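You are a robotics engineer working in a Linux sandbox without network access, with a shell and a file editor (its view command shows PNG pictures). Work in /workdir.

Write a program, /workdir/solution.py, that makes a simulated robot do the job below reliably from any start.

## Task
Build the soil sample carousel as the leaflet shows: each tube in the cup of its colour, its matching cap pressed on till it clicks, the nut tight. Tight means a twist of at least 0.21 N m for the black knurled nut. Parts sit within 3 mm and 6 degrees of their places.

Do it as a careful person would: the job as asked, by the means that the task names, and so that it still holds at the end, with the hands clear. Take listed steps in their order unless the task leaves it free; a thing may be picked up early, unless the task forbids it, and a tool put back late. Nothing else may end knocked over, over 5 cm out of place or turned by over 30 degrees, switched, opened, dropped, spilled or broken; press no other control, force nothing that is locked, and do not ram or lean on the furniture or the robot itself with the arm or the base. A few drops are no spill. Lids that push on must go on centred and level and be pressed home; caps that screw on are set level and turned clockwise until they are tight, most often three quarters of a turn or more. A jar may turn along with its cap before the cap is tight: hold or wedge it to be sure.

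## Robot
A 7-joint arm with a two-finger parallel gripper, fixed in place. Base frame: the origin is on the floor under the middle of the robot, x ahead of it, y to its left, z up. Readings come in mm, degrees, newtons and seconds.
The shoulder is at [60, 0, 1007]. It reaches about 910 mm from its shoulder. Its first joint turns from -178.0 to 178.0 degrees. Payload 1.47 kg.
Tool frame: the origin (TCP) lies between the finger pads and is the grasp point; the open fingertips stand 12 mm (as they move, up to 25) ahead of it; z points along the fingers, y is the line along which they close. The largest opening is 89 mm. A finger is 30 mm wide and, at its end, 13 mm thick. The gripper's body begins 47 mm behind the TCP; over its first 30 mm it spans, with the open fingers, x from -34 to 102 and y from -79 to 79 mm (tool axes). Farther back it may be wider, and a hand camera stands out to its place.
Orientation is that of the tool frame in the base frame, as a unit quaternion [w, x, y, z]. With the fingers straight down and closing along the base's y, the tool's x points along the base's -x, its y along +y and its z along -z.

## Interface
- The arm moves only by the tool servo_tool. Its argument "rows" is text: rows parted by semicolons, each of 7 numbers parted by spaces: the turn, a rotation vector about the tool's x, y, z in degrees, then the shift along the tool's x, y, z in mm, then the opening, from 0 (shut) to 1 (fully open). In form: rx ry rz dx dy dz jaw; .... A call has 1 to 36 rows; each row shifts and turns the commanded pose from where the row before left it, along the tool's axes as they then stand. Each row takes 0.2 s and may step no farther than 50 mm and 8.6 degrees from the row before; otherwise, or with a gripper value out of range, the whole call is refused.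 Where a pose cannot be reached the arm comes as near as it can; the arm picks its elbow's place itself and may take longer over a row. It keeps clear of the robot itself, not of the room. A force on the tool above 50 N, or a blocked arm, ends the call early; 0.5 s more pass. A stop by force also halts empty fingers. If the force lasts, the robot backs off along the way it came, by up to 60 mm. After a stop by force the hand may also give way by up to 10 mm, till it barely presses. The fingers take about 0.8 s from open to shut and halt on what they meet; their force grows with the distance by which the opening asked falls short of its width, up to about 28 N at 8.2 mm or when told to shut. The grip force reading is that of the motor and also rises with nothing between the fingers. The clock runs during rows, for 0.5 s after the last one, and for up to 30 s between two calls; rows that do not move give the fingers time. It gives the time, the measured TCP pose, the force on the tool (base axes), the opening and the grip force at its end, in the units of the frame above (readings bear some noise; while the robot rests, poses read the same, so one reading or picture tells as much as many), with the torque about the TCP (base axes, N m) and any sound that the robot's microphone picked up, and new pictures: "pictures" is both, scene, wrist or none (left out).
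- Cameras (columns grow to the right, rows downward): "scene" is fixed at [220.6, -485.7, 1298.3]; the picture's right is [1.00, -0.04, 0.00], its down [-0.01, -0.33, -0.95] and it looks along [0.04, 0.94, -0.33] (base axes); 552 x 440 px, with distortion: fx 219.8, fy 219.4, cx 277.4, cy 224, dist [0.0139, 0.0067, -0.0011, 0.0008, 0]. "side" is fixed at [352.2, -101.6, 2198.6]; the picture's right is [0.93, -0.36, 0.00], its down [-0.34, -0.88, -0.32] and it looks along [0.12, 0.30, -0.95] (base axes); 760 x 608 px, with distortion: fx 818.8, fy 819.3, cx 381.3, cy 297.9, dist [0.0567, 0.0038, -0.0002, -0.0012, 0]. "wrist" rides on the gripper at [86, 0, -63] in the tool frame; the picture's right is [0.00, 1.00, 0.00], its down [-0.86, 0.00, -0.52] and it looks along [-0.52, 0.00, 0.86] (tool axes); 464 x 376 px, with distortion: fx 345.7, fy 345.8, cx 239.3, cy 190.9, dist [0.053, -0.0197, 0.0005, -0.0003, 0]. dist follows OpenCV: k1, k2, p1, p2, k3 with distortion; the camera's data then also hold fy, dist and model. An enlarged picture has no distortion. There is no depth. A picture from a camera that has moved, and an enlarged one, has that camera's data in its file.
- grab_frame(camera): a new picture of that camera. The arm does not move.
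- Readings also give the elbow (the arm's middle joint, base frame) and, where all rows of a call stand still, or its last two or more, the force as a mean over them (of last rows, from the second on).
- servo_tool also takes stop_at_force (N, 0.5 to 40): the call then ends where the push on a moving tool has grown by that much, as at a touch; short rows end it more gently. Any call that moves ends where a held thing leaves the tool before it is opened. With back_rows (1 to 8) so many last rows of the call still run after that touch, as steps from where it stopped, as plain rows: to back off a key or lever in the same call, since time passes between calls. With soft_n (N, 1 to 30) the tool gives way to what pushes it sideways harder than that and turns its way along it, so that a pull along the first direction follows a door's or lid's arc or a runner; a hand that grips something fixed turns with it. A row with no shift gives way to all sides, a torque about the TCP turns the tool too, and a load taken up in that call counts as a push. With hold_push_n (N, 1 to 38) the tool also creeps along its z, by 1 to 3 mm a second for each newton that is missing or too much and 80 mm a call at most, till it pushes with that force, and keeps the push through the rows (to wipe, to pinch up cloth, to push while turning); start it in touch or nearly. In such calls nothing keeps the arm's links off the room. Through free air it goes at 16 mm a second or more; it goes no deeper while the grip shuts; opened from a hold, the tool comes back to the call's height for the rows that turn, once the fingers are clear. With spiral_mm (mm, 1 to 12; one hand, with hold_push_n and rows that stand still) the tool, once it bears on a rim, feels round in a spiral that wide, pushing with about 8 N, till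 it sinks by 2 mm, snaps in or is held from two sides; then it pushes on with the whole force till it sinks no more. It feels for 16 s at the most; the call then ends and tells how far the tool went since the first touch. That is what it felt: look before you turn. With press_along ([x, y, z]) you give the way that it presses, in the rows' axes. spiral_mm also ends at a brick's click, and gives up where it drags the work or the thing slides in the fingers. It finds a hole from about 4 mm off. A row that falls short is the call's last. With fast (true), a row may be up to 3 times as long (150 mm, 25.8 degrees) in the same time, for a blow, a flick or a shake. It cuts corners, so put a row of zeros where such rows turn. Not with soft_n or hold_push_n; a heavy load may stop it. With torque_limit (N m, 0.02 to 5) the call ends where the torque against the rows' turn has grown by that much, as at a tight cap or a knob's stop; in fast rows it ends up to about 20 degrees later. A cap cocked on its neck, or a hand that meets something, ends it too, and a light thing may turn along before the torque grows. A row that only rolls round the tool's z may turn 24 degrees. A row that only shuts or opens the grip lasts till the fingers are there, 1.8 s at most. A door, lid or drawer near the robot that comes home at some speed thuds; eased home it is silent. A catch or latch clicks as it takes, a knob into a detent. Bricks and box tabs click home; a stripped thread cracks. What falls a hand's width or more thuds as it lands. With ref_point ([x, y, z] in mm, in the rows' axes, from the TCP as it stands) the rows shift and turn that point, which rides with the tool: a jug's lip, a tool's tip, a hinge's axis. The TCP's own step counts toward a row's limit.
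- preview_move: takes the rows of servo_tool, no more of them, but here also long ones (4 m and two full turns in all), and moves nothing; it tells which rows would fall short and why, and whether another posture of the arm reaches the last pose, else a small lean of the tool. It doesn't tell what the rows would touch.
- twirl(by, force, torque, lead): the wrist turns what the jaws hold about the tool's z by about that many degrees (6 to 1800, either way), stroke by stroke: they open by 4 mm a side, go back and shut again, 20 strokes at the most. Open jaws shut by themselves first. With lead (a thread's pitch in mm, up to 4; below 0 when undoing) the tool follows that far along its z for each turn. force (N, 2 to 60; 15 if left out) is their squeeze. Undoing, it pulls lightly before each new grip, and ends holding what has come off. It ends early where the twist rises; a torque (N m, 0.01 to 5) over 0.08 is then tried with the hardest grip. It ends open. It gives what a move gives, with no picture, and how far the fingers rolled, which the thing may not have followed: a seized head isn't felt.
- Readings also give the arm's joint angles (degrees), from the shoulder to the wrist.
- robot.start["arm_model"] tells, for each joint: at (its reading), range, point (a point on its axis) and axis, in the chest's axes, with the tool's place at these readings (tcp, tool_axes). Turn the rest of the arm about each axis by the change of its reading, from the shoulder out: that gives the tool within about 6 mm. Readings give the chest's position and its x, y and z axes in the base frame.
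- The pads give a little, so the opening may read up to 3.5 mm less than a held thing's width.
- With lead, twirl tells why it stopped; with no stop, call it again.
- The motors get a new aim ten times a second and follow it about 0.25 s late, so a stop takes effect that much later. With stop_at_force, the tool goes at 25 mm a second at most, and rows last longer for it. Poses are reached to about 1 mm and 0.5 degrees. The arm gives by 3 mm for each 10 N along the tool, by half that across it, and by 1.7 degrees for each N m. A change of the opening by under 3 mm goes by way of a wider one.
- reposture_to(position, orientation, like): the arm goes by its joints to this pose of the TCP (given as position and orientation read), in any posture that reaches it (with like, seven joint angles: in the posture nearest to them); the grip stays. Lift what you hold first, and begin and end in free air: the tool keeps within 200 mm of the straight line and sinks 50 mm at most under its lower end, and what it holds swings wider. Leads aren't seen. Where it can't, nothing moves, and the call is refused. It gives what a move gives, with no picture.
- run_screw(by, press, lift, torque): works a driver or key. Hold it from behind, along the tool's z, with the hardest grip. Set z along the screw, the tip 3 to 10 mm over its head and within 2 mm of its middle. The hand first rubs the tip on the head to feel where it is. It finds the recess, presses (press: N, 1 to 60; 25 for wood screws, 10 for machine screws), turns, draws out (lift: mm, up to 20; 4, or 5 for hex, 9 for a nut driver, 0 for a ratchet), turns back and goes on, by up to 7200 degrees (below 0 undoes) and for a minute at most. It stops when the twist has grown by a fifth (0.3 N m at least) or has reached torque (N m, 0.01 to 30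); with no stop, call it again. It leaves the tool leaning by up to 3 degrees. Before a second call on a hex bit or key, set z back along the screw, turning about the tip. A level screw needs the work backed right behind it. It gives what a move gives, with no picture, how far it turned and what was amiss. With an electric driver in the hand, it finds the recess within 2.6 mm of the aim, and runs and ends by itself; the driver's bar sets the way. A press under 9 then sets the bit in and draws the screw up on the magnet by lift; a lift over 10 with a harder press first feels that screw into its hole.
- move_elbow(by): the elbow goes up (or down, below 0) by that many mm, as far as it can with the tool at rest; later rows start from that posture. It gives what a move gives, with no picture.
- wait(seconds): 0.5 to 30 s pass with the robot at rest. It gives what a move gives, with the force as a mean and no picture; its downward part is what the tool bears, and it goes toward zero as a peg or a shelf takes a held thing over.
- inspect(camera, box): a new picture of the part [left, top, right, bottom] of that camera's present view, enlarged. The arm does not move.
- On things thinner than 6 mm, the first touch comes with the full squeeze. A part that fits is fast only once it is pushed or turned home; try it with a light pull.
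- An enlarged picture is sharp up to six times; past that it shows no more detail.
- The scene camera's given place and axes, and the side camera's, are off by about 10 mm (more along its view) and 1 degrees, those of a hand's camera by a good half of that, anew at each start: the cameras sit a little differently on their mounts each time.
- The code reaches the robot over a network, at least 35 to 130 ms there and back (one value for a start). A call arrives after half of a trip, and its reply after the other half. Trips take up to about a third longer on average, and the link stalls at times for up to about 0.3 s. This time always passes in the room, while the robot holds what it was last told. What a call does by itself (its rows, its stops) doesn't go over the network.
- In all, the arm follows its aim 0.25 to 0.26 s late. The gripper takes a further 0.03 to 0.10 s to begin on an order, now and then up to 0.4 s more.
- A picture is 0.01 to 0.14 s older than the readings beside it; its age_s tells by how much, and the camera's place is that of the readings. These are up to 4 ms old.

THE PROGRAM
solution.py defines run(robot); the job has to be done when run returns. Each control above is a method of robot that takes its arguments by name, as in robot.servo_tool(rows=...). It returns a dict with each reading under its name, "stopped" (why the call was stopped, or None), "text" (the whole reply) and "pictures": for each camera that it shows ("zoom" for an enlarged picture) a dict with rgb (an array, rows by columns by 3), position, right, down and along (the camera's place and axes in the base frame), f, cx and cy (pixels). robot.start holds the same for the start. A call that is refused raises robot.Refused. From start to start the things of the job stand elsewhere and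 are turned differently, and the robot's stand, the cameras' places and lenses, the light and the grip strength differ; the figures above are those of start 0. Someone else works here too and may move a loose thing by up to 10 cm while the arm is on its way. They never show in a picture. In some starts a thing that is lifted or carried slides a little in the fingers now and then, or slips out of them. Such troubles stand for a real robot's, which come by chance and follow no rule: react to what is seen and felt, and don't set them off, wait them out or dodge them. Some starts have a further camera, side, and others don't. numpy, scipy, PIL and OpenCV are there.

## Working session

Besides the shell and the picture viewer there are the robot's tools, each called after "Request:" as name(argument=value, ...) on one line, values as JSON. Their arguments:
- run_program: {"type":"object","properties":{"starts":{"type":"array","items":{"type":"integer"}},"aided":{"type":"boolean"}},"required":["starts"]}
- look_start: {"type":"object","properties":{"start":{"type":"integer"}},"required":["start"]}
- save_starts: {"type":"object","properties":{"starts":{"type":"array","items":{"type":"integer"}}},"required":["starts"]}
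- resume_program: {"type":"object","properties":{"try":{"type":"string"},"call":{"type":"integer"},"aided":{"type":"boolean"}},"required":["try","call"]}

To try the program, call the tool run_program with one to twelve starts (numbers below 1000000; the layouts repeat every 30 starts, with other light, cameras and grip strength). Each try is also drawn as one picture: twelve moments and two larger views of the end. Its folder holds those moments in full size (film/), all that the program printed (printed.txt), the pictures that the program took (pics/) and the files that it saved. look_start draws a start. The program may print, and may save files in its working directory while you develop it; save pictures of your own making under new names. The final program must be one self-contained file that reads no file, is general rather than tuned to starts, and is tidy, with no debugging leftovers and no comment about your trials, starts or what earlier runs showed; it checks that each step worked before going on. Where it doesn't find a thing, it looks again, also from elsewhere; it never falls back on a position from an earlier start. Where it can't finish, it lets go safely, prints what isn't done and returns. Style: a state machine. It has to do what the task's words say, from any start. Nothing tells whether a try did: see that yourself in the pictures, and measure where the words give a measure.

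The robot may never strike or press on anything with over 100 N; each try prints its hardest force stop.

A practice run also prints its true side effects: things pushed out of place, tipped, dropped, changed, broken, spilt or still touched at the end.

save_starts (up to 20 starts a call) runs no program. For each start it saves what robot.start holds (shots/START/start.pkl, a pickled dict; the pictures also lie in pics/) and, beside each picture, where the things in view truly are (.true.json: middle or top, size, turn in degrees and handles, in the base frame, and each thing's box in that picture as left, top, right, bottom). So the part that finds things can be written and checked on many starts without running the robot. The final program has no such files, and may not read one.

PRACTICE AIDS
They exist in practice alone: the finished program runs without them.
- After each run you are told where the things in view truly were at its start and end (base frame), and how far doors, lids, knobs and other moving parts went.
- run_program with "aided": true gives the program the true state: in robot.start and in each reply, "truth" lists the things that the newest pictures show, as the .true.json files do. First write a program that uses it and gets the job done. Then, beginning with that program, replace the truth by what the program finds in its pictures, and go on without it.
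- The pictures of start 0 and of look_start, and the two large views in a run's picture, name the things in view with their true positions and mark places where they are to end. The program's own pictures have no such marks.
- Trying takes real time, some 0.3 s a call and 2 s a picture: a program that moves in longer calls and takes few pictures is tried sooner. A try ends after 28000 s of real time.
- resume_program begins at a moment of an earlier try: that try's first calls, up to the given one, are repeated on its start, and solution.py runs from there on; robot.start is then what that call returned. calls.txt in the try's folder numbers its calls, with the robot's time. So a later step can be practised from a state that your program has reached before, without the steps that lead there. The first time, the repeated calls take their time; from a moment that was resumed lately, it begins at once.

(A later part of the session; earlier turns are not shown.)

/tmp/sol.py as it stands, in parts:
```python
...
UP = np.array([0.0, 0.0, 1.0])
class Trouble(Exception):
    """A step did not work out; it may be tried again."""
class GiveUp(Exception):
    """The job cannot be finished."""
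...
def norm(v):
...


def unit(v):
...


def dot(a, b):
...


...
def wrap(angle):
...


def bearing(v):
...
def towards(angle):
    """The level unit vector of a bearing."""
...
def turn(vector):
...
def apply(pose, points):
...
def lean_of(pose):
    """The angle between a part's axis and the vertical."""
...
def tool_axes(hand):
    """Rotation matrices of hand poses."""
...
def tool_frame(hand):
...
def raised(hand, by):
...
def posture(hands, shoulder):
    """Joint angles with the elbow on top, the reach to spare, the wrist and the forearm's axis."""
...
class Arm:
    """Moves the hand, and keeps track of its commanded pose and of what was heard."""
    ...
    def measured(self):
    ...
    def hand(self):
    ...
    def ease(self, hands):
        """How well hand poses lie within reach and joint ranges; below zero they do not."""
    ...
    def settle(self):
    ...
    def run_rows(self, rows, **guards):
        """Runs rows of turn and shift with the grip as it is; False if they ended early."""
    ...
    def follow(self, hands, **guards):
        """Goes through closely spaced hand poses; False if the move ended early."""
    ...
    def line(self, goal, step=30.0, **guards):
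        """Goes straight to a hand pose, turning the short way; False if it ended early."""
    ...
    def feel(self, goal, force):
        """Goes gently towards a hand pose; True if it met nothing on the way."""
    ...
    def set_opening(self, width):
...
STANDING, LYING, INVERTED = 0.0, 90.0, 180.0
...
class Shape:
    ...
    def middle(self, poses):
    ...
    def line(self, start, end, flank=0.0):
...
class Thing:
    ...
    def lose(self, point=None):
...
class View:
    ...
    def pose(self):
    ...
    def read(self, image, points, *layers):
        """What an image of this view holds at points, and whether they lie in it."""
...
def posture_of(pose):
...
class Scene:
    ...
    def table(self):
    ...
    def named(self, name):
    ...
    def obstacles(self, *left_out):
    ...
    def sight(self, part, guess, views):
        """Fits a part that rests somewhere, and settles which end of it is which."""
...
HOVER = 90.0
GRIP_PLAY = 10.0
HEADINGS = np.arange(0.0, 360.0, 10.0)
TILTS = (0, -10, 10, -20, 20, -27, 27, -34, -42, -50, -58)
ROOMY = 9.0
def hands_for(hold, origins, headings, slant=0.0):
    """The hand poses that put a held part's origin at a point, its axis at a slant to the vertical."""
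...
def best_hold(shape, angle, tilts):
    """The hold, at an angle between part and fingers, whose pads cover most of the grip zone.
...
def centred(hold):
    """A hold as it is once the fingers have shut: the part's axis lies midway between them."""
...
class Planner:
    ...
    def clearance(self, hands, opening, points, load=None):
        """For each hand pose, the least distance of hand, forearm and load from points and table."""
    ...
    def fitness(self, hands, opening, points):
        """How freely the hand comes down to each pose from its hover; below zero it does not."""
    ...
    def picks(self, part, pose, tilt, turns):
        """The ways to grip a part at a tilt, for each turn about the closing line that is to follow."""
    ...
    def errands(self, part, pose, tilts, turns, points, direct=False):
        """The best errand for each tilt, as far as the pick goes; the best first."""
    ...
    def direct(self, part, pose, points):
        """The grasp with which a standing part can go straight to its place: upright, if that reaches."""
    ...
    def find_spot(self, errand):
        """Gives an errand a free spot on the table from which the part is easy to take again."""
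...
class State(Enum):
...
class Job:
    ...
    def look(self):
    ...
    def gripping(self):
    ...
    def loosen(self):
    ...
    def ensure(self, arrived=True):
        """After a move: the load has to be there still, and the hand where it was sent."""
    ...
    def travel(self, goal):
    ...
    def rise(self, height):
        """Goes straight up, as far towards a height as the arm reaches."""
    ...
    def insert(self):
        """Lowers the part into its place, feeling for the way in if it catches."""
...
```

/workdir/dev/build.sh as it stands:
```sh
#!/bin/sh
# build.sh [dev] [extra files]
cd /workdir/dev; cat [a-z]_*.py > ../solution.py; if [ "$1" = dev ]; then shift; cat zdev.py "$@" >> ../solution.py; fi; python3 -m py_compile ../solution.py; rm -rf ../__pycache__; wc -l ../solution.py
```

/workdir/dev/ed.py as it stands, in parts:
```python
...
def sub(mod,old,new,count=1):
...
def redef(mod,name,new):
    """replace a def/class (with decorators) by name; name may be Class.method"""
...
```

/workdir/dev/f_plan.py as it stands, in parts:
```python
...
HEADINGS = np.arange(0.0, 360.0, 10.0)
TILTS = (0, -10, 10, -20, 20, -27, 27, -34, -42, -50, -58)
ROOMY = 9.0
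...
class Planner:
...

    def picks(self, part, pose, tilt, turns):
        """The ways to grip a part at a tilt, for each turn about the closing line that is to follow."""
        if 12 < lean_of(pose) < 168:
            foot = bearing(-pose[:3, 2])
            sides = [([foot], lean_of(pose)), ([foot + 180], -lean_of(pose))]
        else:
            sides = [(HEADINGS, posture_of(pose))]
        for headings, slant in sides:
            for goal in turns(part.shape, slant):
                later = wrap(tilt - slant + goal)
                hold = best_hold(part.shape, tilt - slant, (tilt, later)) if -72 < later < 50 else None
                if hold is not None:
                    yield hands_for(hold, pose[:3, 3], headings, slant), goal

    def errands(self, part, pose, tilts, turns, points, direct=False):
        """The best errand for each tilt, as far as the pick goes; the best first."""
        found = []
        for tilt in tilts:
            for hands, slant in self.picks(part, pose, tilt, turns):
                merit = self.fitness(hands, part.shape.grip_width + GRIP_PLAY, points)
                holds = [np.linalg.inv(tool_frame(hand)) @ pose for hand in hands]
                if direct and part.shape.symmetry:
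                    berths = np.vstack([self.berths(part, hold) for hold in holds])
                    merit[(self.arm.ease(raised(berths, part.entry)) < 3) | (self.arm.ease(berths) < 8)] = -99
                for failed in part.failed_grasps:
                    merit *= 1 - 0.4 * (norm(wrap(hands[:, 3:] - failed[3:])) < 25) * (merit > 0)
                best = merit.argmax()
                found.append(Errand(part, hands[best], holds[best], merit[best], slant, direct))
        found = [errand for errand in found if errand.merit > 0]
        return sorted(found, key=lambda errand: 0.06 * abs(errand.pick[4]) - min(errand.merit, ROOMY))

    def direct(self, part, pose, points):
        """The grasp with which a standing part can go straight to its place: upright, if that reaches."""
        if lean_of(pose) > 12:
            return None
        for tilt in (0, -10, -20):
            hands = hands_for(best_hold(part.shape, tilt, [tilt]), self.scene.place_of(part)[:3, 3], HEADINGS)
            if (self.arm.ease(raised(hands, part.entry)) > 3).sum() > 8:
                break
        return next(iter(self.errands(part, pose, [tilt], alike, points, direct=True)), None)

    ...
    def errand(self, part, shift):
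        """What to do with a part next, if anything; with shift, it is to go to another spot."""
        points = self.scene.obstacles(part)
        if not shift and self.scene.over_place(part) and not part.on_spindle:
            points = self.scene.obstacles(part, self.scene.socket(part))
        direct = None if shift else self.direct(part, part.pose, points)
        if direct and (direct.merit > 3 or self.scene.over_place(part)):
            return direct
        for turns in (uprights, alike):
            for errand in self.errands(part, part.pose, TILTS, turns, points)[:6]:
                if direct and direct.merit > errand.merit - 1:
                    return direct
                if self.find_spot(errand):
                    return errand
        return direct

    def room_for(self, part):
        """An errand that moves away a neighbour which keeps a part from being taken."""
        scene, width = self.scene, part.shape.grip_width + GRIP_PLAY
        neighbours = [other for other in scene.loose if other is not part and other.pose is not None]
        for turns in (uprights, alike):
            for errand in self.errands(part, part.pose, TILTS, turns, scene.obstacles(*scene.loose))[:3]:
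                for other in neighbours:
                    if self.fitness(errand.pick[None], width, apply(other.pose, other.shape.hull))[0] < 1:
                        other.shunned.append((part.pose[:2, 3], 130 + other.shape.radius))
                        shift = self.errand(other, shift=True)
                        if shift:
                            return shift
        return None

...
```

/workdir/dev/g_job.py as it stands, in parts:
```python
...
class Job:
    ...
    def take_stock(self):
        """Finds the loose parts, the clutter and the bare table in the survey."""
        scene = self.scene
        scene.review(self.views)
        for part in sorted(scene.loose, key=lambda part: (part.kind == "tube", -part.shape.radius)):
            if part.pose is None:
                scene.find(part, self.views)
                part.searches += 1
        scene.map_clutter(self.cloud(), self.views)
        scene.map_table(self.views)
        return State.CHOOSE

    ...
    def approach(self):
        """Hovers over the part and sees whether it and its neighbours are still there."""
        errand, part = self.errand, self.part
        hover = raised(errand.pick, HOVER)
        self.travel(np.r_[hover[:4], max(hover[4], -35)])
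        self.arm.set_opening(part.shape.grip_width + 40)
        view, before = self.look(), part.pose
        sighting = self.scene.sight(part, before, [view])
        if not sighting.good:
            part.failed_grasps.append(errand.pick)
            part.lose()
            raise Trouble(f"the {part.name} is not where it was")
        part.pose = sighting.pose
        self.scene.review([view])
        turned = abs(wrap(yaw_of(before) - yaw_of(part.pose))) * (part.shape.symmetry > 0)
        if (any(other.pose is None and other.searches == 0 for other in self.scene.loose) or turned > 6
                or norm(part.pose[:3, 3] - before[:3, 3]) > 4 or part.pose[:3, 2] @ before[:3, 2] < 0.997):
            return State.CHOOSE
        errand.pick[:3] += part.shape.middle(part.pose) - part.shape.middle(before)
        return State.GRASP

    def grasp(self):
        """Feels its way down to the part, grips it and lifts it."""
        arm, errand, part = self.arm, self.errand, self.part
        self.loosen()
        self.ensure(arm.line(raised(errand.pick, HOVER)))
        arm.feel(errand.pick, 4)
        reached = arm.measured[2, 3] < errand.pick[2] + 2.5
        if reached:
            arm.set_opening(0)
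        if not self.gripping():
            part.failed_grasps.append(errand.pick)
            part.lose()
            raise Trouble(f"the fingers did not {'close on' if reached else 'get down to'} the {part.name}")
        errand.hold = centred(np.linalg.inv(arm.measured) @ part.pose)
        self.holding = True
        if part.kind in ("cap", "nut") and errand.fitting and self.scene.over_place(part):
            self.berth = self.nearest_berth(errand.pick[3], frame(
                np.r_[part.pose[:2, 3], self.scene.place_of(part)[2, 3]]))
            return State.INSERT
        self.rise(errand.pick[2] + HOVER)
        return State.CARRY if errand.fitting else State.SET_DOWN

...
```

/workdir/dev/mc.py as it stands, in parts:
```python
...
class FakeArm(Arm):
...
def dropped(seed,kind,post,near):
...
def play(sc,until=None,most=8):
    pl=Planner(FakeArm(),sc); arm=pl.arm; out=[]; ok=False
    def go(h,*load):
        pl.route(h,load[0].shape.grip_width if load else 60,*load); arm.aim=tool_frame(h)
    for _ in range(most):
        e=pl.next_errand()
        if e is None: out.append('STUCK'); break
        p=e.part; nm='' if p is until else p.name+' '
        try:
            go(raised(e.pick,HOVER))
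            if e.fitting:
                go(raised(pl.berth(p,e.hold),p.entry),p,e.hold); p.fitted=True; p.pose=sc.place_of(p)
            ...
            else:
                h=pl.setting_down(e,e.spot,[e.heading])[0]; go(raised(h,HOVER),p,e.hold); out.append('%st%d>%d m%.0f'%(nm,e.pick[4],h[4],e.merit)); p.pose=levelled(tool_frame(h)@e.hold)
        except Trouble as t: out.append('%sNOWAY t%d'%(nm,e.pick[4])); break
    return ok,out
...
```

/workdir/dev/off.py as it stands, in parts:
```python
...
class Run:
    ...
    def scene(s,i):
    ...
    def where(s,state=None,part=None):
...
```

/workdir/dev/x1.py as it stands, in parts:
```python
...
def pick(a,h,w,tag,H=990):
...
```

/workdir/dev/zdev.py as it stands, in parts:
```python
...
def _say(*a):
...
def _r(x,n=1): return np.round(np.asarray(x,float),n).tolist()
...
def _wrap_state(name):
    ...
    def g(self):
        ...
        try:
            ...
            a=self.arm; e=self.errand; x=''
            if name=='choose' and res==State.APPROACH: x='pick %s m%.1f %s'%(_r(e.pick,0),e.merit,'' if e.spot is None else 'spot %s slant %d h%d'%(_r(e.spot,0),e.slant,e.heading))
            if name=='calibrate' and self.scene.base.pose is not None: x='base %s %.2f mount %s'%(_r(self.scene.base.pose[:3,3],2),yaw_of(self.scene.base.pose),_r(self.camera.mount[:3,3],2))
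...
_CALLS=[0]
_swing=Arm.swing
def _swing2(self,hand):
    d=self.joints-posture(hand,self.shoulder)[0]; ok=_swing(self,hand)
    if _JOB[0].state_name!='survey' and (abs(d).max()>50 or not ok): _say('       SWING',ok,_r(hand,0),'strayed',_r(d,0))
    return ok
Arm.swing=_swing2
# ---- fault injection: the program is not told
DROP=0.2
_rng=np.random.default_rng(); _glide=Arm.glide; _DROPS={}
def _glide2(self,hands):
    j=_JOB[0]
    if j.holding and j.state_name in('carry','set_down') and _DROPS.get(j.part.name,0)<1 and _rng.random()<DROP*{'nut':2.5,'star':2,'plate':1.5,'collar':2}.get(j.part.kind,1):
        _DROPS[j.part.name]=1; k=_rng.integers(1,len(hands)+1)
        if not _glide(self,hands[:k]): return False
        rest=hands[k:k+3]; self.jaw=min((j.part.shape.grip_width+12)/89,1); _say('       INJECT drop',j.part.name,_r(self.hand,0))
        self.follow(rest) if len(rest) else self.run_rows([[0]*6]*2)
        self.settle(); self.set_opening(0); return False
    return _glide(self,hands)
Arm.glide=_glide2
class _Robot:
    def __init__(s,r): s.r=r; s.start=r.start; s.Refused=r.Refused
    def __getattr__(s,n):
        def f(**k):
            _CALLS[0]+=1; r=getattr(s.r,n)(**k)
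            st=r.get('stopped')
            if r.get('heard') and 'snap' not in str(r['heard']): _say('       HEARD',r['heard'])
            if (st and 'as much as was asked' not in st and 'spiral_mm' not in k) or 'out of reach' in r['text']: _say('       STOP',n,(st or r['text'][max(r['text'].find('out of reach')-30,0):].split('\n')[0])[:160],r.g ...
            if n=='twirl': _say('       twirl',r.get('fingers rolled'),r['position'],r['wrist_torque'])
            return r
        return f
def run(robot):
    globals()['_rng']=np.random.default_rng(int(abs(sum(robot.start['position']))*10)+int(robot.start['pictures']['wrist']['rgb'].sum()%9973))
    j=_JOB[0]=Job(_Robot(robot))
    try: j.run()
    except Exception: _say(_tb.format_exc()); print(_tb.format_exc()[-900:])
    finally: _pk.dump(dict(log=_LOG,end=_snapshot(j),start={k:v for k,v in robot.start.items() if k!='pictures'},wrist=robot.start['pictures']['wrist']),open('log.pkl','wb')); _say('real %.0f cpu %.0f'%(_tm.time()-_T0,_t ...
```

```bash
cd /workdir/dev;  export OMP_NUM_THREADS=1 OPENBLAS_NUM_THREADS=1; cat > /tmp/p.py <<'E'
import sys; sys.path.insert(0,'/workdir/dev')
from mc import *
def fit(pl,hands,op,pts,axial):
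    hov=hands.copy(); d=-tool_axes(hands)[:,:,2] if axial else np.tile(UP,(len(hands),1))
    L=70 if axial else 90
    at=lambda f: np.c_[hands[:,:3]+d*L*f,hands[:,3:]]
    e=np.minimum(pl.arm.ease(hands),pl.arm.ease(at(1))); ok=np.flatnonzero(e>0)
    if not len(ok): return -99
    return np.min([pl.clearance(at(f)[ok],op,pts) for f in (0,.3,.65,1)],axis=0).max()-1.5
def probe(a):
    sc,p=dropped(*a); pl=Planner(FakeArm(),sc); pts=sc.obstacles(p); res={}
    T=(0,-10,10,-20,20,-27,27,34,-34,-42,-50,-58,-65)
    for axial in (0,1):
      for skew in ((0,15,30) if a[2]==90 else (0,)):
        for shift in ((0,15,27) if a[2]==90 else (0,8)):
            best=(-99,0)
            for tilt in T:
                for hands,g in pl.picks(p,p.pose,tilt,alike):
                    hs=[]
                    for h in hands:
                        if a[2]==90:
                            piv=h[:3]+tool_axes(h)[:,2]*15; s=np.sign(dot(p.shape.middle(p.pose)-piv,p.pose[:3,2]))*p.pose[:3,2]*shift
                            for k in {skew,-skew}: hs.append(np.r_[piv+s+turn(UP*k)@(h[:3]-piv),h[3]+k,h[4]])
                        else: hs.append(np.r_[h[:3]+towards(h[3])*shift*(1 if tilt<0 else -1),h[3:]])
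                    best=max(best,(fit(pl,np.array(hs),p.shape.grip_width+10+skew*.7,pts,axial),tilt))
            res['%s%d/%d'%('va'[axial],skew,shift)]=best
    c=p.shape.middle(p.pose)
    return '%s%d sp%.0f r%.0f: '%(a[1],a[0],norm(c[:2]-sc.spindle),norm(c[:2]-[60,0]))+' '.join('%s:%.0f(%d)'%(k,*v) for k,v in res.items() if v[0]>0)
J=[(s,'tube',90,True) for s in (0,2,3,4,7,10,11,18,19,20,24,25,26,29,30,38)]+[(s,'cap',0,True) for s in (0,1,5,12,20,25)]+[(s,'nut',0,True) for s in (0,7,9,12,16,19)]
with mp.Pool(2) as P: print('\n'.join(x[:200] for x in P.map(probe,J,1)))
E
python3 /tmp/p.py
```

```text
tube0 sp53 r583: a15/0:2(-50) a30/0:6(-50) a30/15:1(-58)
tube2 sp149 r752: v0/27:6(-10) v15/27:3(-10) v30/27:6(-10) a0/27:6(-10) a15/27:3(-10) a30/27:6(-10)
tube3 sp141 r721: a0/15:2(0) a15/15:2(0) a30/15:5(0)
tube4 sp117 r681: v15/0:2(0) v30/0:2(0) v30/15:2(0) a15/0:2(0) a30/0:3(-50) a30/15:2(0)
tube7 sp157 r393: v0/27:32(0) v15/0:2(0) v15/15:14(0) v15/27:25(-34) v30/0:29(10) v30/15:26(10) v30/27:26(10) a0/27:32(0) a15/0:2(0) a15/15:14(0) a15/27:25(0) a30/0:29(10) a30/15:26(10) a30/27:26(10)
tube10 sp134 r486: v15/0:0(-42) v15/15:1(0) v15/27:1(0) v30/0:2(10) v30/15:3(0) v30/27:6(-42) a15/0:0(-42) a15/15:1(0) a15/27:1(0) a30/0:2(10) a30/15:3(0) a30/27:6(-42)
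tube11 sp110 r694: 
tube18 sp155 r747: v0/15:3(-10) v0/27:8(-10) v15/27:8(-10) v30/15:2(-10) v30/27:12(-10) a0/15:3(-10) a0/27:8(-10) a15/27:8(-10) a30/15:2(-10) a30/27:12(-10)
tube19 sp55 r578: a30/0:4(-50)
tube20 sp129 r727: 
tube24 sp128 r541: v15/0:11(-34) v15/15:6(-34) v15/27:6(-42) v30/0:15(-42) v30/15:14(-42) v30/27:11(-42) a0/0:1(-10) a15/0:10(-27) a15/15:6(-27) a15/27:6(-34) a30/0:17(34) a30/15:13(34) a30/27:11(34)
tube25 sp161 r713: v0/15:5(-10) v0/27:11(-10) v15/15:5(-10) v15/27:16(-10) v30/15:6(-10) v30/27:16(-10) a0/15:5(-10) a0/27:26(0) a15/15:5(-10) a15/27:35(0) a30/15:6(-10) a30/27:35(0)
tube26 sp98 r603: v15/0:1(10) v30/0:5(10) v30/15:2(20) a15/0:2(10) a30/0:5(10) a30/15:3(10) a30/27:0(-65)
tube29 sp210 r837: v30/0:34(-42) v30/15:28(-50) v30/27:23(-50) a30/0:34(-42) a30/15:28(-50) a30/27:23(-50)
tube30 sp153 r748: v0/15:2(-10) v15/15:3(-10) v15/27:7(-10) v30/15:3(-10) v30/27:6(-10) a0/15:2(-10) a0/27:8(-10) a15/15:3(-10) a15/27:7(-10) a30/15:3(-10) a30/27:6(-10)
tube38 sp111 r696: v0/27:1(-65) v15/0:3(27) v30/0:7(20) a0/27:2(-65) a15/0:3(27) a30/0:5(10)
cap0 sp53 r583: a0/0:7(-65) a0/8:5(-58)
cap1 sp48 r545: 
cap5 sp113 r687: v0/8:2(-58) a0/8:1(-50)
cap12 sp90 r688: a0/0:1(-65) a0/8:1(-65)
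cap20 sp129 r727: a0/8:2(-65)
cap25 sp65 r655: a0/8:1(-65)
nut0 sp113 r711: 
nut7 sp55 r547: a0/0:6(-58) a0/8:4(-65)
nut9 sp59 r620: a0/0:7(-65) a0/8:4(-58)
nut12 sp73 r661: a0/0:2(-58) a0/8:2(-50)
nut16 sp61 r408: a0/0:3(-58) a0/8:2(-65)
nut19 sp57 r600: a0/0:6(-58) a0/8:4(-65)
```

```bash
cd /workdir && cat > /tmp/e4.py <<'E'
import sys; sys.path.insert(0,'/workdir/dev')
from ed import *
sub('f','TILTS = (0, -10, 10, -20, 20, -27, 27, -34, -42, -50, -58)','TILTS = (0, -10, 10, -20, 20, -27, 27, -34, -42, -50, -58, -65)')
redef('f','Errand','''def hovers(hands, axial):
    """Where the straight way to hand poses begins: above them, or back along the fingers."""
    back = -0.85 * tool_axes(hands)[..., 2] if axial else UP
    return np.concatenate([hands[..., :3] + HOVER * back, hands[..., 3:]], -1)


@dataclass
class Errand:
    """One trip with a part: to the carousel, or else to a spot on the table."""

    part: Thing
    pick: np.ndarray
    axial: bool
    opening: float
    hold: np.ndarray
    merit: float
    slant: float                # of the part when it is set down
    fitting: bool
    spot: np.ndarray = None
    heading: float = 0.0

    @property
    def hover(self):
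        return hovers(self.pick, self.axial)
''')
redef('f','Planner.fitness','''    def fitness(self, hands, opening, points, axial=False):
        """How freely the hand comes to each pose from its hover; below zero it does not."""
        above = hovers(hands, axial)
        way = [hands + (above - hands) * share for share in (0, 0.3, 0.65, 1)] + [raised(above, 50)] * axial
        ease = self.arm.ease(np.array(way)).min(0)
        gaps = np.where(ease > 0, 15.0, -99.0)
        for poses in way:
            some = np.flatnonzero(gaps > 0)
            if len(some):
                gaps[some] = np.minimum(gaps[some], self.clearance(poses[some], opening, points))
        return gaps * np.clip(0.8 + ease / 200, 0.8, 1) - 1.5
''')
redef('f','Planner.picks','''    def picks(self, part, pose, tilt, turns):
        """The ways to grip a part at a tilt, for each turn about the closing line that is to follow."""
        if 12 < lean_of(pose) < 168:
            foot = bearing(-pose[:3, 2])
            sides = [([foot], lean_of(pose)), ([foot + 180], -lean_of(pose))]
        else:
            sides = [(HEADINGS, posture_of(pose))]
        for headings, slant in sides:
            for goal in turns(part.shape, slant):
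                later = wrap(tilt - slant + goal)
                hold = best_hold(part.shape, tilt - slant, (tilt, later)) if -72 < later < 50 else None
                if hold is not None:
                    yield hands_for(hold, pose[:3, 3], headings, slant), goal

    def makeshifts(self, part, pose, hands):
        """Further ways to grip, for tight places: the hands, their play and whether they come axially."""
        options = [(hands, 0)]
        if part.kind == "tube" and posture_of(pose) == LYING:
            pads = hands[0, :3] + 15 * tool_axes(hands[0])[:, 2]
            inward = unit((part.shape.middle(pose) - pads) * [1, 1, 0])
            options = [(np.array([[*(pads + shift * inward + turn(UP * angle) @ (hands[0, :3] - pads)),
                                   hands[0, 3] + angle, hands[0, 4]]
                                  for shift in (0, 14, 27) for angle in {skew, -skew}]), 0.7 * skew)
                       for skew in (0, 15, 28)]
        return [(*option, axial) for axial in {False, abs(hands[0, 4]) > 25} for option in options]
''')
redef('f','Planner.errands','''    def errands(self, part, pose, tilts, turns, points, direct=False):
        """The best errands for each tilt, as far as the pick goes; the best first."""
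        found = []
        for plain, slant in chain(*(self.picks(part, pose, tilt, turns) for tilt in tilts)):
            for hands, play, axial in self.makeshifts(part, pose, plain) if turns is alike else [(plain, 0, False)]:
                opening = part.shape.grip_width + GRIP_PLAY + play
                merit = self.fitness(hands, opening, points, axial)
                holds = [centred(np.linalg.inv(tool_frame(hand)) @ pose) for hand in hands]
                if direct and part.shape.symmetry:
                    berths = np.vstack([self.berths(part, hold) for hold in holds])
                    merit[(self.arm.ease(raised(berths, part.entry)) < 3) | (self.arm.ease(berths) < 8)] = -99
                for failed in part.failed_grasps:
                    merit *= 1 - 0.4 * (norm(wrap(hands[:, 3:] - failed[3:])) < 25) * (merit > 0)
                best = merit.argmax()
                found.append(Errand(part, hands[best], axial, opening, holds[best], merit[best], slant, direct))
        return sorted((errand for errand in found if errand.merit > 0), key=lambda errand: (
            0.04 * abs(errand.pick[4]) + 0.15 * errand.opening + 0.5 * errand.axial - min(errand.merit, ROOMY)))
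''')
sub('f','self.errands(part, pose, [tilt], alike, points, direct=True)','self.errands(part, pose, [tilt], uprights, points, direct=True)')
sub('f','''        for turns in (uprights, alike):
            for errand in self.errands(part, part.pose, TILTS, turns, points)[:6]:
                if direct and direct.merit > errand.merit - 1:
                    return direct
                if self.find_spot(errand):
                    return errand
        return direct
''','''        for turns, least in ((uprights, 3), (alike, direct.merit + 1 if direct else 0)):
            for errand in self.errands(part, part.pose, TILTS, turns, points)[:6]:
                if errand.merit > least and self.find_spot(errand):
                    return errand
        return direct
''')
sub('f','scene, width = self.scene, part.shape.grip_width + GRIP_PLAY','scene = self.scene')
sub('f','''                    if self.fitness(errand.pick[None], width, apply(other.pose, other.shape.hull))[0] < 1:''','''                    hull = apply(other.pose, other.shape.hull)
                    if self.fitness(errand.pick[None], errand.opening, hull, errand.axial)[0] < 1:''')
sub('g','''        hover = raised(errand.pick, HOVER)
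        self.travel(np.r_[hover[:4], max(hover[4], -35)])
        self.arm.set_opening(part.shape.grip_width + 40)
        view, before = self.look(), part.pose
        sighting = self.scene.sight(part, before, [view])
        if not sighting.good:
            part.failed_grasps.append(errand.pick)
            part.lose()
            raise Trouble(f"the {part.name} is not where it was")
''','''        part.failed_grasps.append(errand.pick)
        self.arm.set_opening(part.shape.grip_width + 40)
        self.travel(errand.hover)
        view, before = self.look(), part.pose
        sighting = self.scene.sight(part, before, [view])
        if not sighting.good:
            part.lose()
            raise Trouble(f"the {part.name} is not where it was")
        part.failed_grasps.pop()
''')
sub('g','''        self.loosen()
        self.ensure(arm.line(raised(errand.pick, HOVER)))
        arm.feel(errand.pick, 4)
        reached = arm.measured[2, 3] < errand.pick[2] + 2.5
        if reached:
            arm.set_opening(0)
        if not self.gripping():
            part.failed_grasps.append(errand.pick)
            part.lose()
            raise''','''        arm.set_opening(errand.opening)
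        self.ensure(arm.line(errand.hover))
        arm.feel(errand.pick, 4)
        reached = norm(arm.measured[:3, 3] - errand.pick[:3]) < 2.8
        if reached:
            arm.set_opening(0)
        if not self.gripping():
            part.failed_grasps.append(errand.pick)
            part.lose()
            arm.set_opening(errand.opening)
            arm.line(errand.hover)
            raise''')
sub('g','''        self.rise(errand.pick[2] + HOVER)
        return State.CARRY''','''        self.ensure(arm.line(errand.hover))
        return State.CARRY''')
E
python3 /tmp/e4.py; cd dev; sed -i 's/go(raised(e.pick,HOVER))/go(e.hover)/; s/e.pick\[4\],h\[4\],e.merit))/e.pick[4],h[4],e.merit)+"a"*int(e.axial)+("s%d"%(e.opening-p.shape.grip_width-10) if e.opening>p.shape.grip_width+11 else ""))/' mc.py; export OMP_NUM_THREADS=1 OPENBLAS_NUM_THREADS=1;  V=1 python3 mc.py tube 90 40 near | cut -c1-100; python3 mc.py cap 0 30 near| cut -c1-100;  python3 mc.py nut 0 20 near| cut -c1-100
```

```text
multiprocessing.pool.RemoteTraceback: 
"""
Traceback (most recent call last):
  File "/workdir/dev/mc.py", line 60, in one
    sc,p=dropped(*a); c=p.shape.middle(p.pose); d='sp%.0f r%.0f cl%.0f'%(norm(c[:2]-sc.spindle),norm(c[:2]-[60,0]),cKDTree(sc.clutter[:,:2]).query(c[:2])[0]); ok,out=play(sc,p)
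                                                                                                                                                                      ~~~~^^^^^^
  File "/workdir/dev/mc.py", line 44, in play
    e=pl.next_errand()
  File "/tmp/sol.py", line 1489, in next_errand
    return next(filter(None, options), None) or self.errand(first, shift=False) or self.room_for(first)
                                                ~~~~~~~~~~~^^^^^^^^^^^^^^^^^^^^
  File "/tmp/sol.py", line 1463, in errand
    for errand in self.errands(part, part.pose, TILTS, turns, points)[:6]:
                  ~~~~~~~~~~~~^^^^^^^^^^^^^^^^^^^^^^^^^^^^^^^^^^^^^^^
  File "/tmp/sol.py", line 1420, in errands
    merit = self.fitness(hands, opening, points, axial)
  File "/tmp/sol.py", line 1333, in fitness
    way = [hands + (above - hands) * share for share in (0, 0.3, 0.65, 1)] + [raised(above, 50)] * axial
                                                                             ~~~~~~~~~~~~~~~~~~~~^~~~~~~
TypeError: can't multiply sequence by non-int of type 'numpy.bool'
"""

The above exception was the direct cause of the following exception:

Traceback (most recent call last):
  File "/workdir/dev/mc.py", line 64, in <module>
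    with mp.Pool(2) as P: res=P.map(one,jobs,1)
                              ~~~~~^^^^^^^^^^^^
TypeError: can't multiply sequence by non-int of type 'numpy.bool'
multiprocessing.pool.RemoteTraceback: 
"""
Traceback (most recent call last):
  File "/workdir/dev/mc.py", line 60, in one
    sc,p=dropped(*a); c=p.shape.middle(p.pose); d='sp%.0f r%.0f cl%.0f'%(norm(c[:2]-sc.spindle),norm(c[:2]-[60,0]),cKDTree(sc.clutter[:,:2]).query(c[:2])[0]); ok,out=play(sc,p)
                                                                                                                                                                      ~~~~^^^^^^
  File "/workdir/dev/mc.py", line 44, in play
    e=pl.next_errand()
  File "/tmp/sol.py", line 1489, in next_errand
    return next(filter(None, options), None) or self.errand(first, shift=False) or self.room_for(first)
                                                ~~~~~~~~~~~^^^^^^^^^^^^^^^^^^^^
  File "/tmp/sol.py", line 1463, in errand
    for errand in self.errands(part, part.pose, TILTS, turns, points)[:6]:
                  ~~~~~~~~~~~~^^^^^^^^^^^^^^^^^^^^^^^^^^^^^^^^^^^^^^^
  File "/tmp/sol.py", line 1420, in errands
    merit = self.fitness(hands, opening, points, axial)
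  File "/tmp/sol.py", line 1333, in fitness
    way = [hands + (above - hands) * share for share in (0, 0.3, 0.65, 1)] + [raised(above, 50)] * axial
                                                                             ~~~~~~~~~~~~~~~~~~~~^~~~~~~
TypeError: can't multiply sequence by non-int of type 'numpy.bool'
"""

The above exception was the direct cause of the following exception:

Traceback (most recent call last):
  File "/workdir/dev/mc.py", line 64, in <module>
    with mp.Pool(2) as P: res=P.map(one,jobs,1)
                              ~~~~~^^^^^^^^^^^^
TypeError: can't multiply sequence by non-int of type 'numpy.bool'
multiprocessing.pool.RemoteTraceback: 
"""
Traceback (most recent call last):
  File "/workdir/dev/mc.py", line 60, in one
    sc,p=dropped(*a); c=p.shape.middle(p.pose); d='sp%.0f r%.0f cl%.0f'%(norm(c[:2]-sc.spindle),norm(c[:2]-[60,0]),cKDTree(sc.clutter[:,:2]).query(c[:2])[0]); ok,out=play(sc,p)
                                                                                                                                                                      ~~~~^^^^^^
  File "/workdir/dev/mc.py", line 44, in play
    e=pl.next_errand()
  File "/tmp/sol.py", line 1489, in next_errand
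    return next(filter(None, options), None) or self.errand(first, shift=False) or self.room_for(first)
                                                ~~~~~~~~~~~^^^^^^^^^^^^^^^^^^^^
  File "/tmp/sol.py", line 1463, in errand
    for errand in self.errands(part, part.pose, TILTS, turns, points)[:6]:
                  ~~~~~~~~~~~~^^^^^^^^^^^^^^^^^^^^^^^^^^^^^^^^^^^^^^^
  File "/tmp/sol.py", line 1420, in errands
    merit = self.fitness(hands, opening, points, axial)
  File "/tmp/sol.py", line 1333, in fitness
    way = [hands + (above - hands) * share for share in (0, 0.3, 0.65, 1)] + [raised(above, 50)] * axial
                                                                             ~~~~~~~~~~~~~~~~~~~~^~~~~~~
TypeError: can't multiply sequence by non-int of type 'numpy.bool'
"""

The above exception was the direct cause of the following exception:

Traceback (most recent call last):
  File "/workdir/dev/mc.py", line 64, in <module>
    with mp.Pool(2) as P: res=P.map(one,jobs,1)
                              ~~~~~^^^^^^^^^^^^
TypeError: can't multiply sequence by non-int of type 'numpy.bool'
```

```bash
cd /workdir && cat > /tmp/e5.py <<'E'
import sys; sys.path.insert(0,'/workdir/dev')
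from ed import *
sub('f','''        return [(*option, axial) for axial in {False, abs(hands[0, 4]) > 25} for option in options]''','''        return [(*option, axial) for axial in ((False, True) if abs(hands[0, 4]) > 25 else (False,))
                for option in options]''')
sub('g','''        self.arm.set_opening(part.shape.grip_width + 40)
''','''        self.arm.set_opening(errand.opening)
''')
sub('g','''        arm.set_opening(errand.opening)
        self.ensure(arm.line(errand.hover))
        arm.feel''','''        self.ensure(arm.line(errand.hover))
        arm.feel''')
E
python3 /tmp/e5.py; cd dev; export OMP_NUM_THREADS=1 OPENBLAS_NUM_THREADS=1;  (V=1 python3 mc.py tube 90 40 near | cut -c1-100; python3 mc.py cap 0 30 near| cut -c1-100;  python3 mc.py nut 0 20 near| cut -c1-100) 2>&1 | tail -60
```

```text
0 OK sp53 r583 cl108 t-50>-50 m5as19, t20>-70 m14, fit m13 5s
1 OK sp115 r612 cl106 t20>-70 m13, fit m14 4s
2 OK sp149 r752 cl80 t-10>-10 m4, t20>-70 m12, fit m13 6s
3 FAIL sp141 r721 cl60 STUCK 6s
4 OK sp117 r681 cl118 t0>0 m1s10, t20>-70 m13, fit m13 6s
5 OK sp113 r687 cl103 t27>-62 m9, fit m13 4s
6 OK sp218 r564 cl263 t-10>-10 m10, t20>-70 m12, fit m13 7s
7 OK sp157 r393 cl165 t0>0 m11, t20>-70 m11, fit m13 6s
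8 OK sp167 r536 cl100 t0>0 m12, t20>-70 m14, fit m13 5s
9 OK sp173 r624 cl74 t0>0 m13, t20>-70 m13, fit m13 7s
10 OK sp134 r486 cl24 t-41>-42 m5s19, t20>-70 m13, fit m13 6s
11 FAIL sp110 r694 cl102 STUCK 6s
12 OK sp141 r622 cl168 t20>-70 m10, fit m13 3s
13 OK sp129 r517 cl209 t10>10 m13, t20>-70 m11, fit m12 9s
14 OK sp196 r605 cl67 t20>-70 m11, fit m13 3s
15 OK sp114 r582 cl244 t20>-70 m3, fit m13 2s
16 OK sp130 r560 cl93 t0>0 m9, t20>-70 m14, fit m13 6s
17 OK sp133 r367 cl95 t20>-69 m11, fit m12 3s
18 OK sp155 r747 cl70 t-9>-10 m7, t20>-70 m14, fit m13 4s
19 FAIL sp55 r578 cl195 STUCK 4s
20 FAIL sp129 r727 cl70 STUCK 5s
21 OK sp164 r504 cl200 t0>0 m12, t20>-70 m11, fit m13 5s
22 OK sp151 r633 cl266 t20>-70 m14, fit m13 2s
23 OK sp166 r717 cl92 t0>0 m11, t20>-70 m12, fit m14 5s
24 OK sp128 r541 cl239 t-33>-33 m9s10, t20>-70 m13, fit m13 5s
25 OK sp161 r713 cl110 t-10>-10 m10, t20>-70 m14, fit m13 5s
26 OK sp98 r603 cl149 t10>10 m6s19, t20>-70 m12, fit m13 5s
27 OK sp175 r503 cl248 t20>-70 m13, fit m13 3s
28 OK sp145 r575 cl137 t20>-70 m14, fit m13 3s
29 OK sp210 r837 cl69 t-41>-41 m11s19, t20>-70 m13, fit m13 4s
30 OK sp153 r748 cl47 t-9>-9 m6s10, t20>-70 m14, fit m13 5s
31 OK sp150 r705 cl90 t0>0 m9, t20>-70 m12, fit m13 6s
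32 OK sp136 r475 cl164 t-58>31 m6, fit m12 2s
33 OK sp136 r524 cl146 t10>10 m14, t20>-70 m11, fit m12 7s
34 OK sp123 r609 cl87 t-27>-26 m4s10, t20>-70 m13, fit m13 6s
35 OK sp194 r639 cl129 t0>0 m14, t20>-70 m11, fit m13 6s
36 OK sp115 r542 cl110 blue tube t20>-70 m14, t-42>-41 m7, t20>-70 m13, fit m13 7s
37 OK sp104 r525 cl196 t-42>-41 m2as19, t20>-70 m11, fit m13 7s
38 OK sp111 r696 cl108 red tube t0>-2 m10, red tube t-42>48 m9, t20>20 m5s19, t20>-70 m14, fit m13 1
39 OK sp140 r669 cl116 t-58>31 m3, fit m13 5s
['tube', '90', '40', 'near'] ok 36 of 40 trips 2.8 cpu 5.1
1 FAIL sp48 r545 cl171 STUCK 13s
5 FAIL sp113 r687 cl103 STUCK 7s
20 FAIL sp129 r727 cl70 STUCK 4s
25 FAIL sp65 r655 cl151 STUCK 6s
['cap', '0', '30', 'near'] ok 26 of 30 trips 1.7 cpu 4.3
0 FAIL sp113 r711 cl93 STUCK 5s
['nut', '0', '20', 'near'] ok 19 of 20 trips 1.6 cpu 3.6
```

```bash
cd /workdir && python3 - <<'E'
s=open('dev/zdev.py').read()
a=s.index('_swing=Arm.swing'); b=s.index('class _Robot')
s=s[:a]+'''_swing=Arm.swing
def _swing2(self,hand):
    q=posture(hand,self.shoulder)[0]; d=self.joints-q
    try: ok=_swing(self,hand)
    except Exception as ex:
        if _JOB[0].state_name!='survey': _say('       SWING refused',_r(hand,0),'from',_r(self.hand,0),_r(d,0),str(ex)[:80])
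        raise
    if _JOB[0].state_name!='survey' and (abs(d[:6]).max()>45 or not ok or abs(self.joints-q).max()>12): _say('       SWING',ok,_r(hand,0),'by',_r(d,0),'left',_r(self.joints-q,0))
    return ok
Arm.swing=_swing2
# ---- fault injection: the program is not told
DROP=0.0
SCRAMBLE={}
ONLY_PREP=False
_rng=np.random.default_rng(); _glide=Arm.glide; _DROPS={}
def _glide2(self,hands):
    j=_JOB[0]
    if j.holding and j.state_name in('carry','set_down') and _DROPS.get(j.part.name,0)<1 and _rng.random()<DROP*{'nut':2,'star':1.5,'plate':1,'collar':1.5}.get(j.part.kind,1) and self.hand[2]<j.scene.table+190:
        _DROPS[j.part.name]=1; k=_rng.integers(1,len(hands)+1)
        if not _glide(self,hands[:k]): return False
        _say('       INJECT drop',j.part.name,_r(self.hand,0)); self.jaw=min((j.part.shape.grip_width+12)/89,1)
        self.run_rows([[0,0,0,*_rng.normal(0,6,2),0]]*3); self.aim=self.measured
        self.settle(); self.set_opening(0); return False
    return _glide(self,hands)
Arm.glide=_glide2
_next=Planner.next_errand
def _next2(self):
    for name,goal in list(SCRAMBLE.items()):
        p=self.scene.named(name)
        if p.pose is None: continue
        if abs(lean_of(p.pose)-goal)<20 or p.trips>5: _say('       INJECT scrambled',name,round(lean_of(p.pose))); del SCRAMBLE[name]; p.trips=0; continue
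        def turns(shape,slant):
            k=8*(shape.height<30); return [90-k,k-90] if abs(slant)<45 else [(180-k)*np.sign(slant)]
        for e in self.errands(p,p.pose,TILTS,turns,self.scene.obstacles(p))[:8]:
            if e.merit>3 and self.find_spot(e): return e
        _say('       INJECT cannot scramble',name); del SCRAMBLE[name]
    e=_next(self)
    if ONLY_PREP and e and e.fitting: raise GiveUp('prepared')
    return e
Planner.next_errand=_next2
'''+s[b:]
s=s.replace("x='pick %s m%.1f %s'%(_r(e.pick,0),e.merit,","x='pick %s m%.1f%s %s'%(_r(e.pick,0),e.merit,' axial'*e.axial+' skew'*int(e.opening>e.part.shape.grip_width+11),")
open('dev/zdev.py','w').write(s)
E
cat > dev/cfg.py <<'E'
SCRAMBLE.update({'yellow cap':180,'nut':180,'collar':90,'green tube':180,'red cap':90}); ONLY_PREP=True
E
sh dev/build.sh dev cfg.py
```

```text
2206 ../solution.py
```

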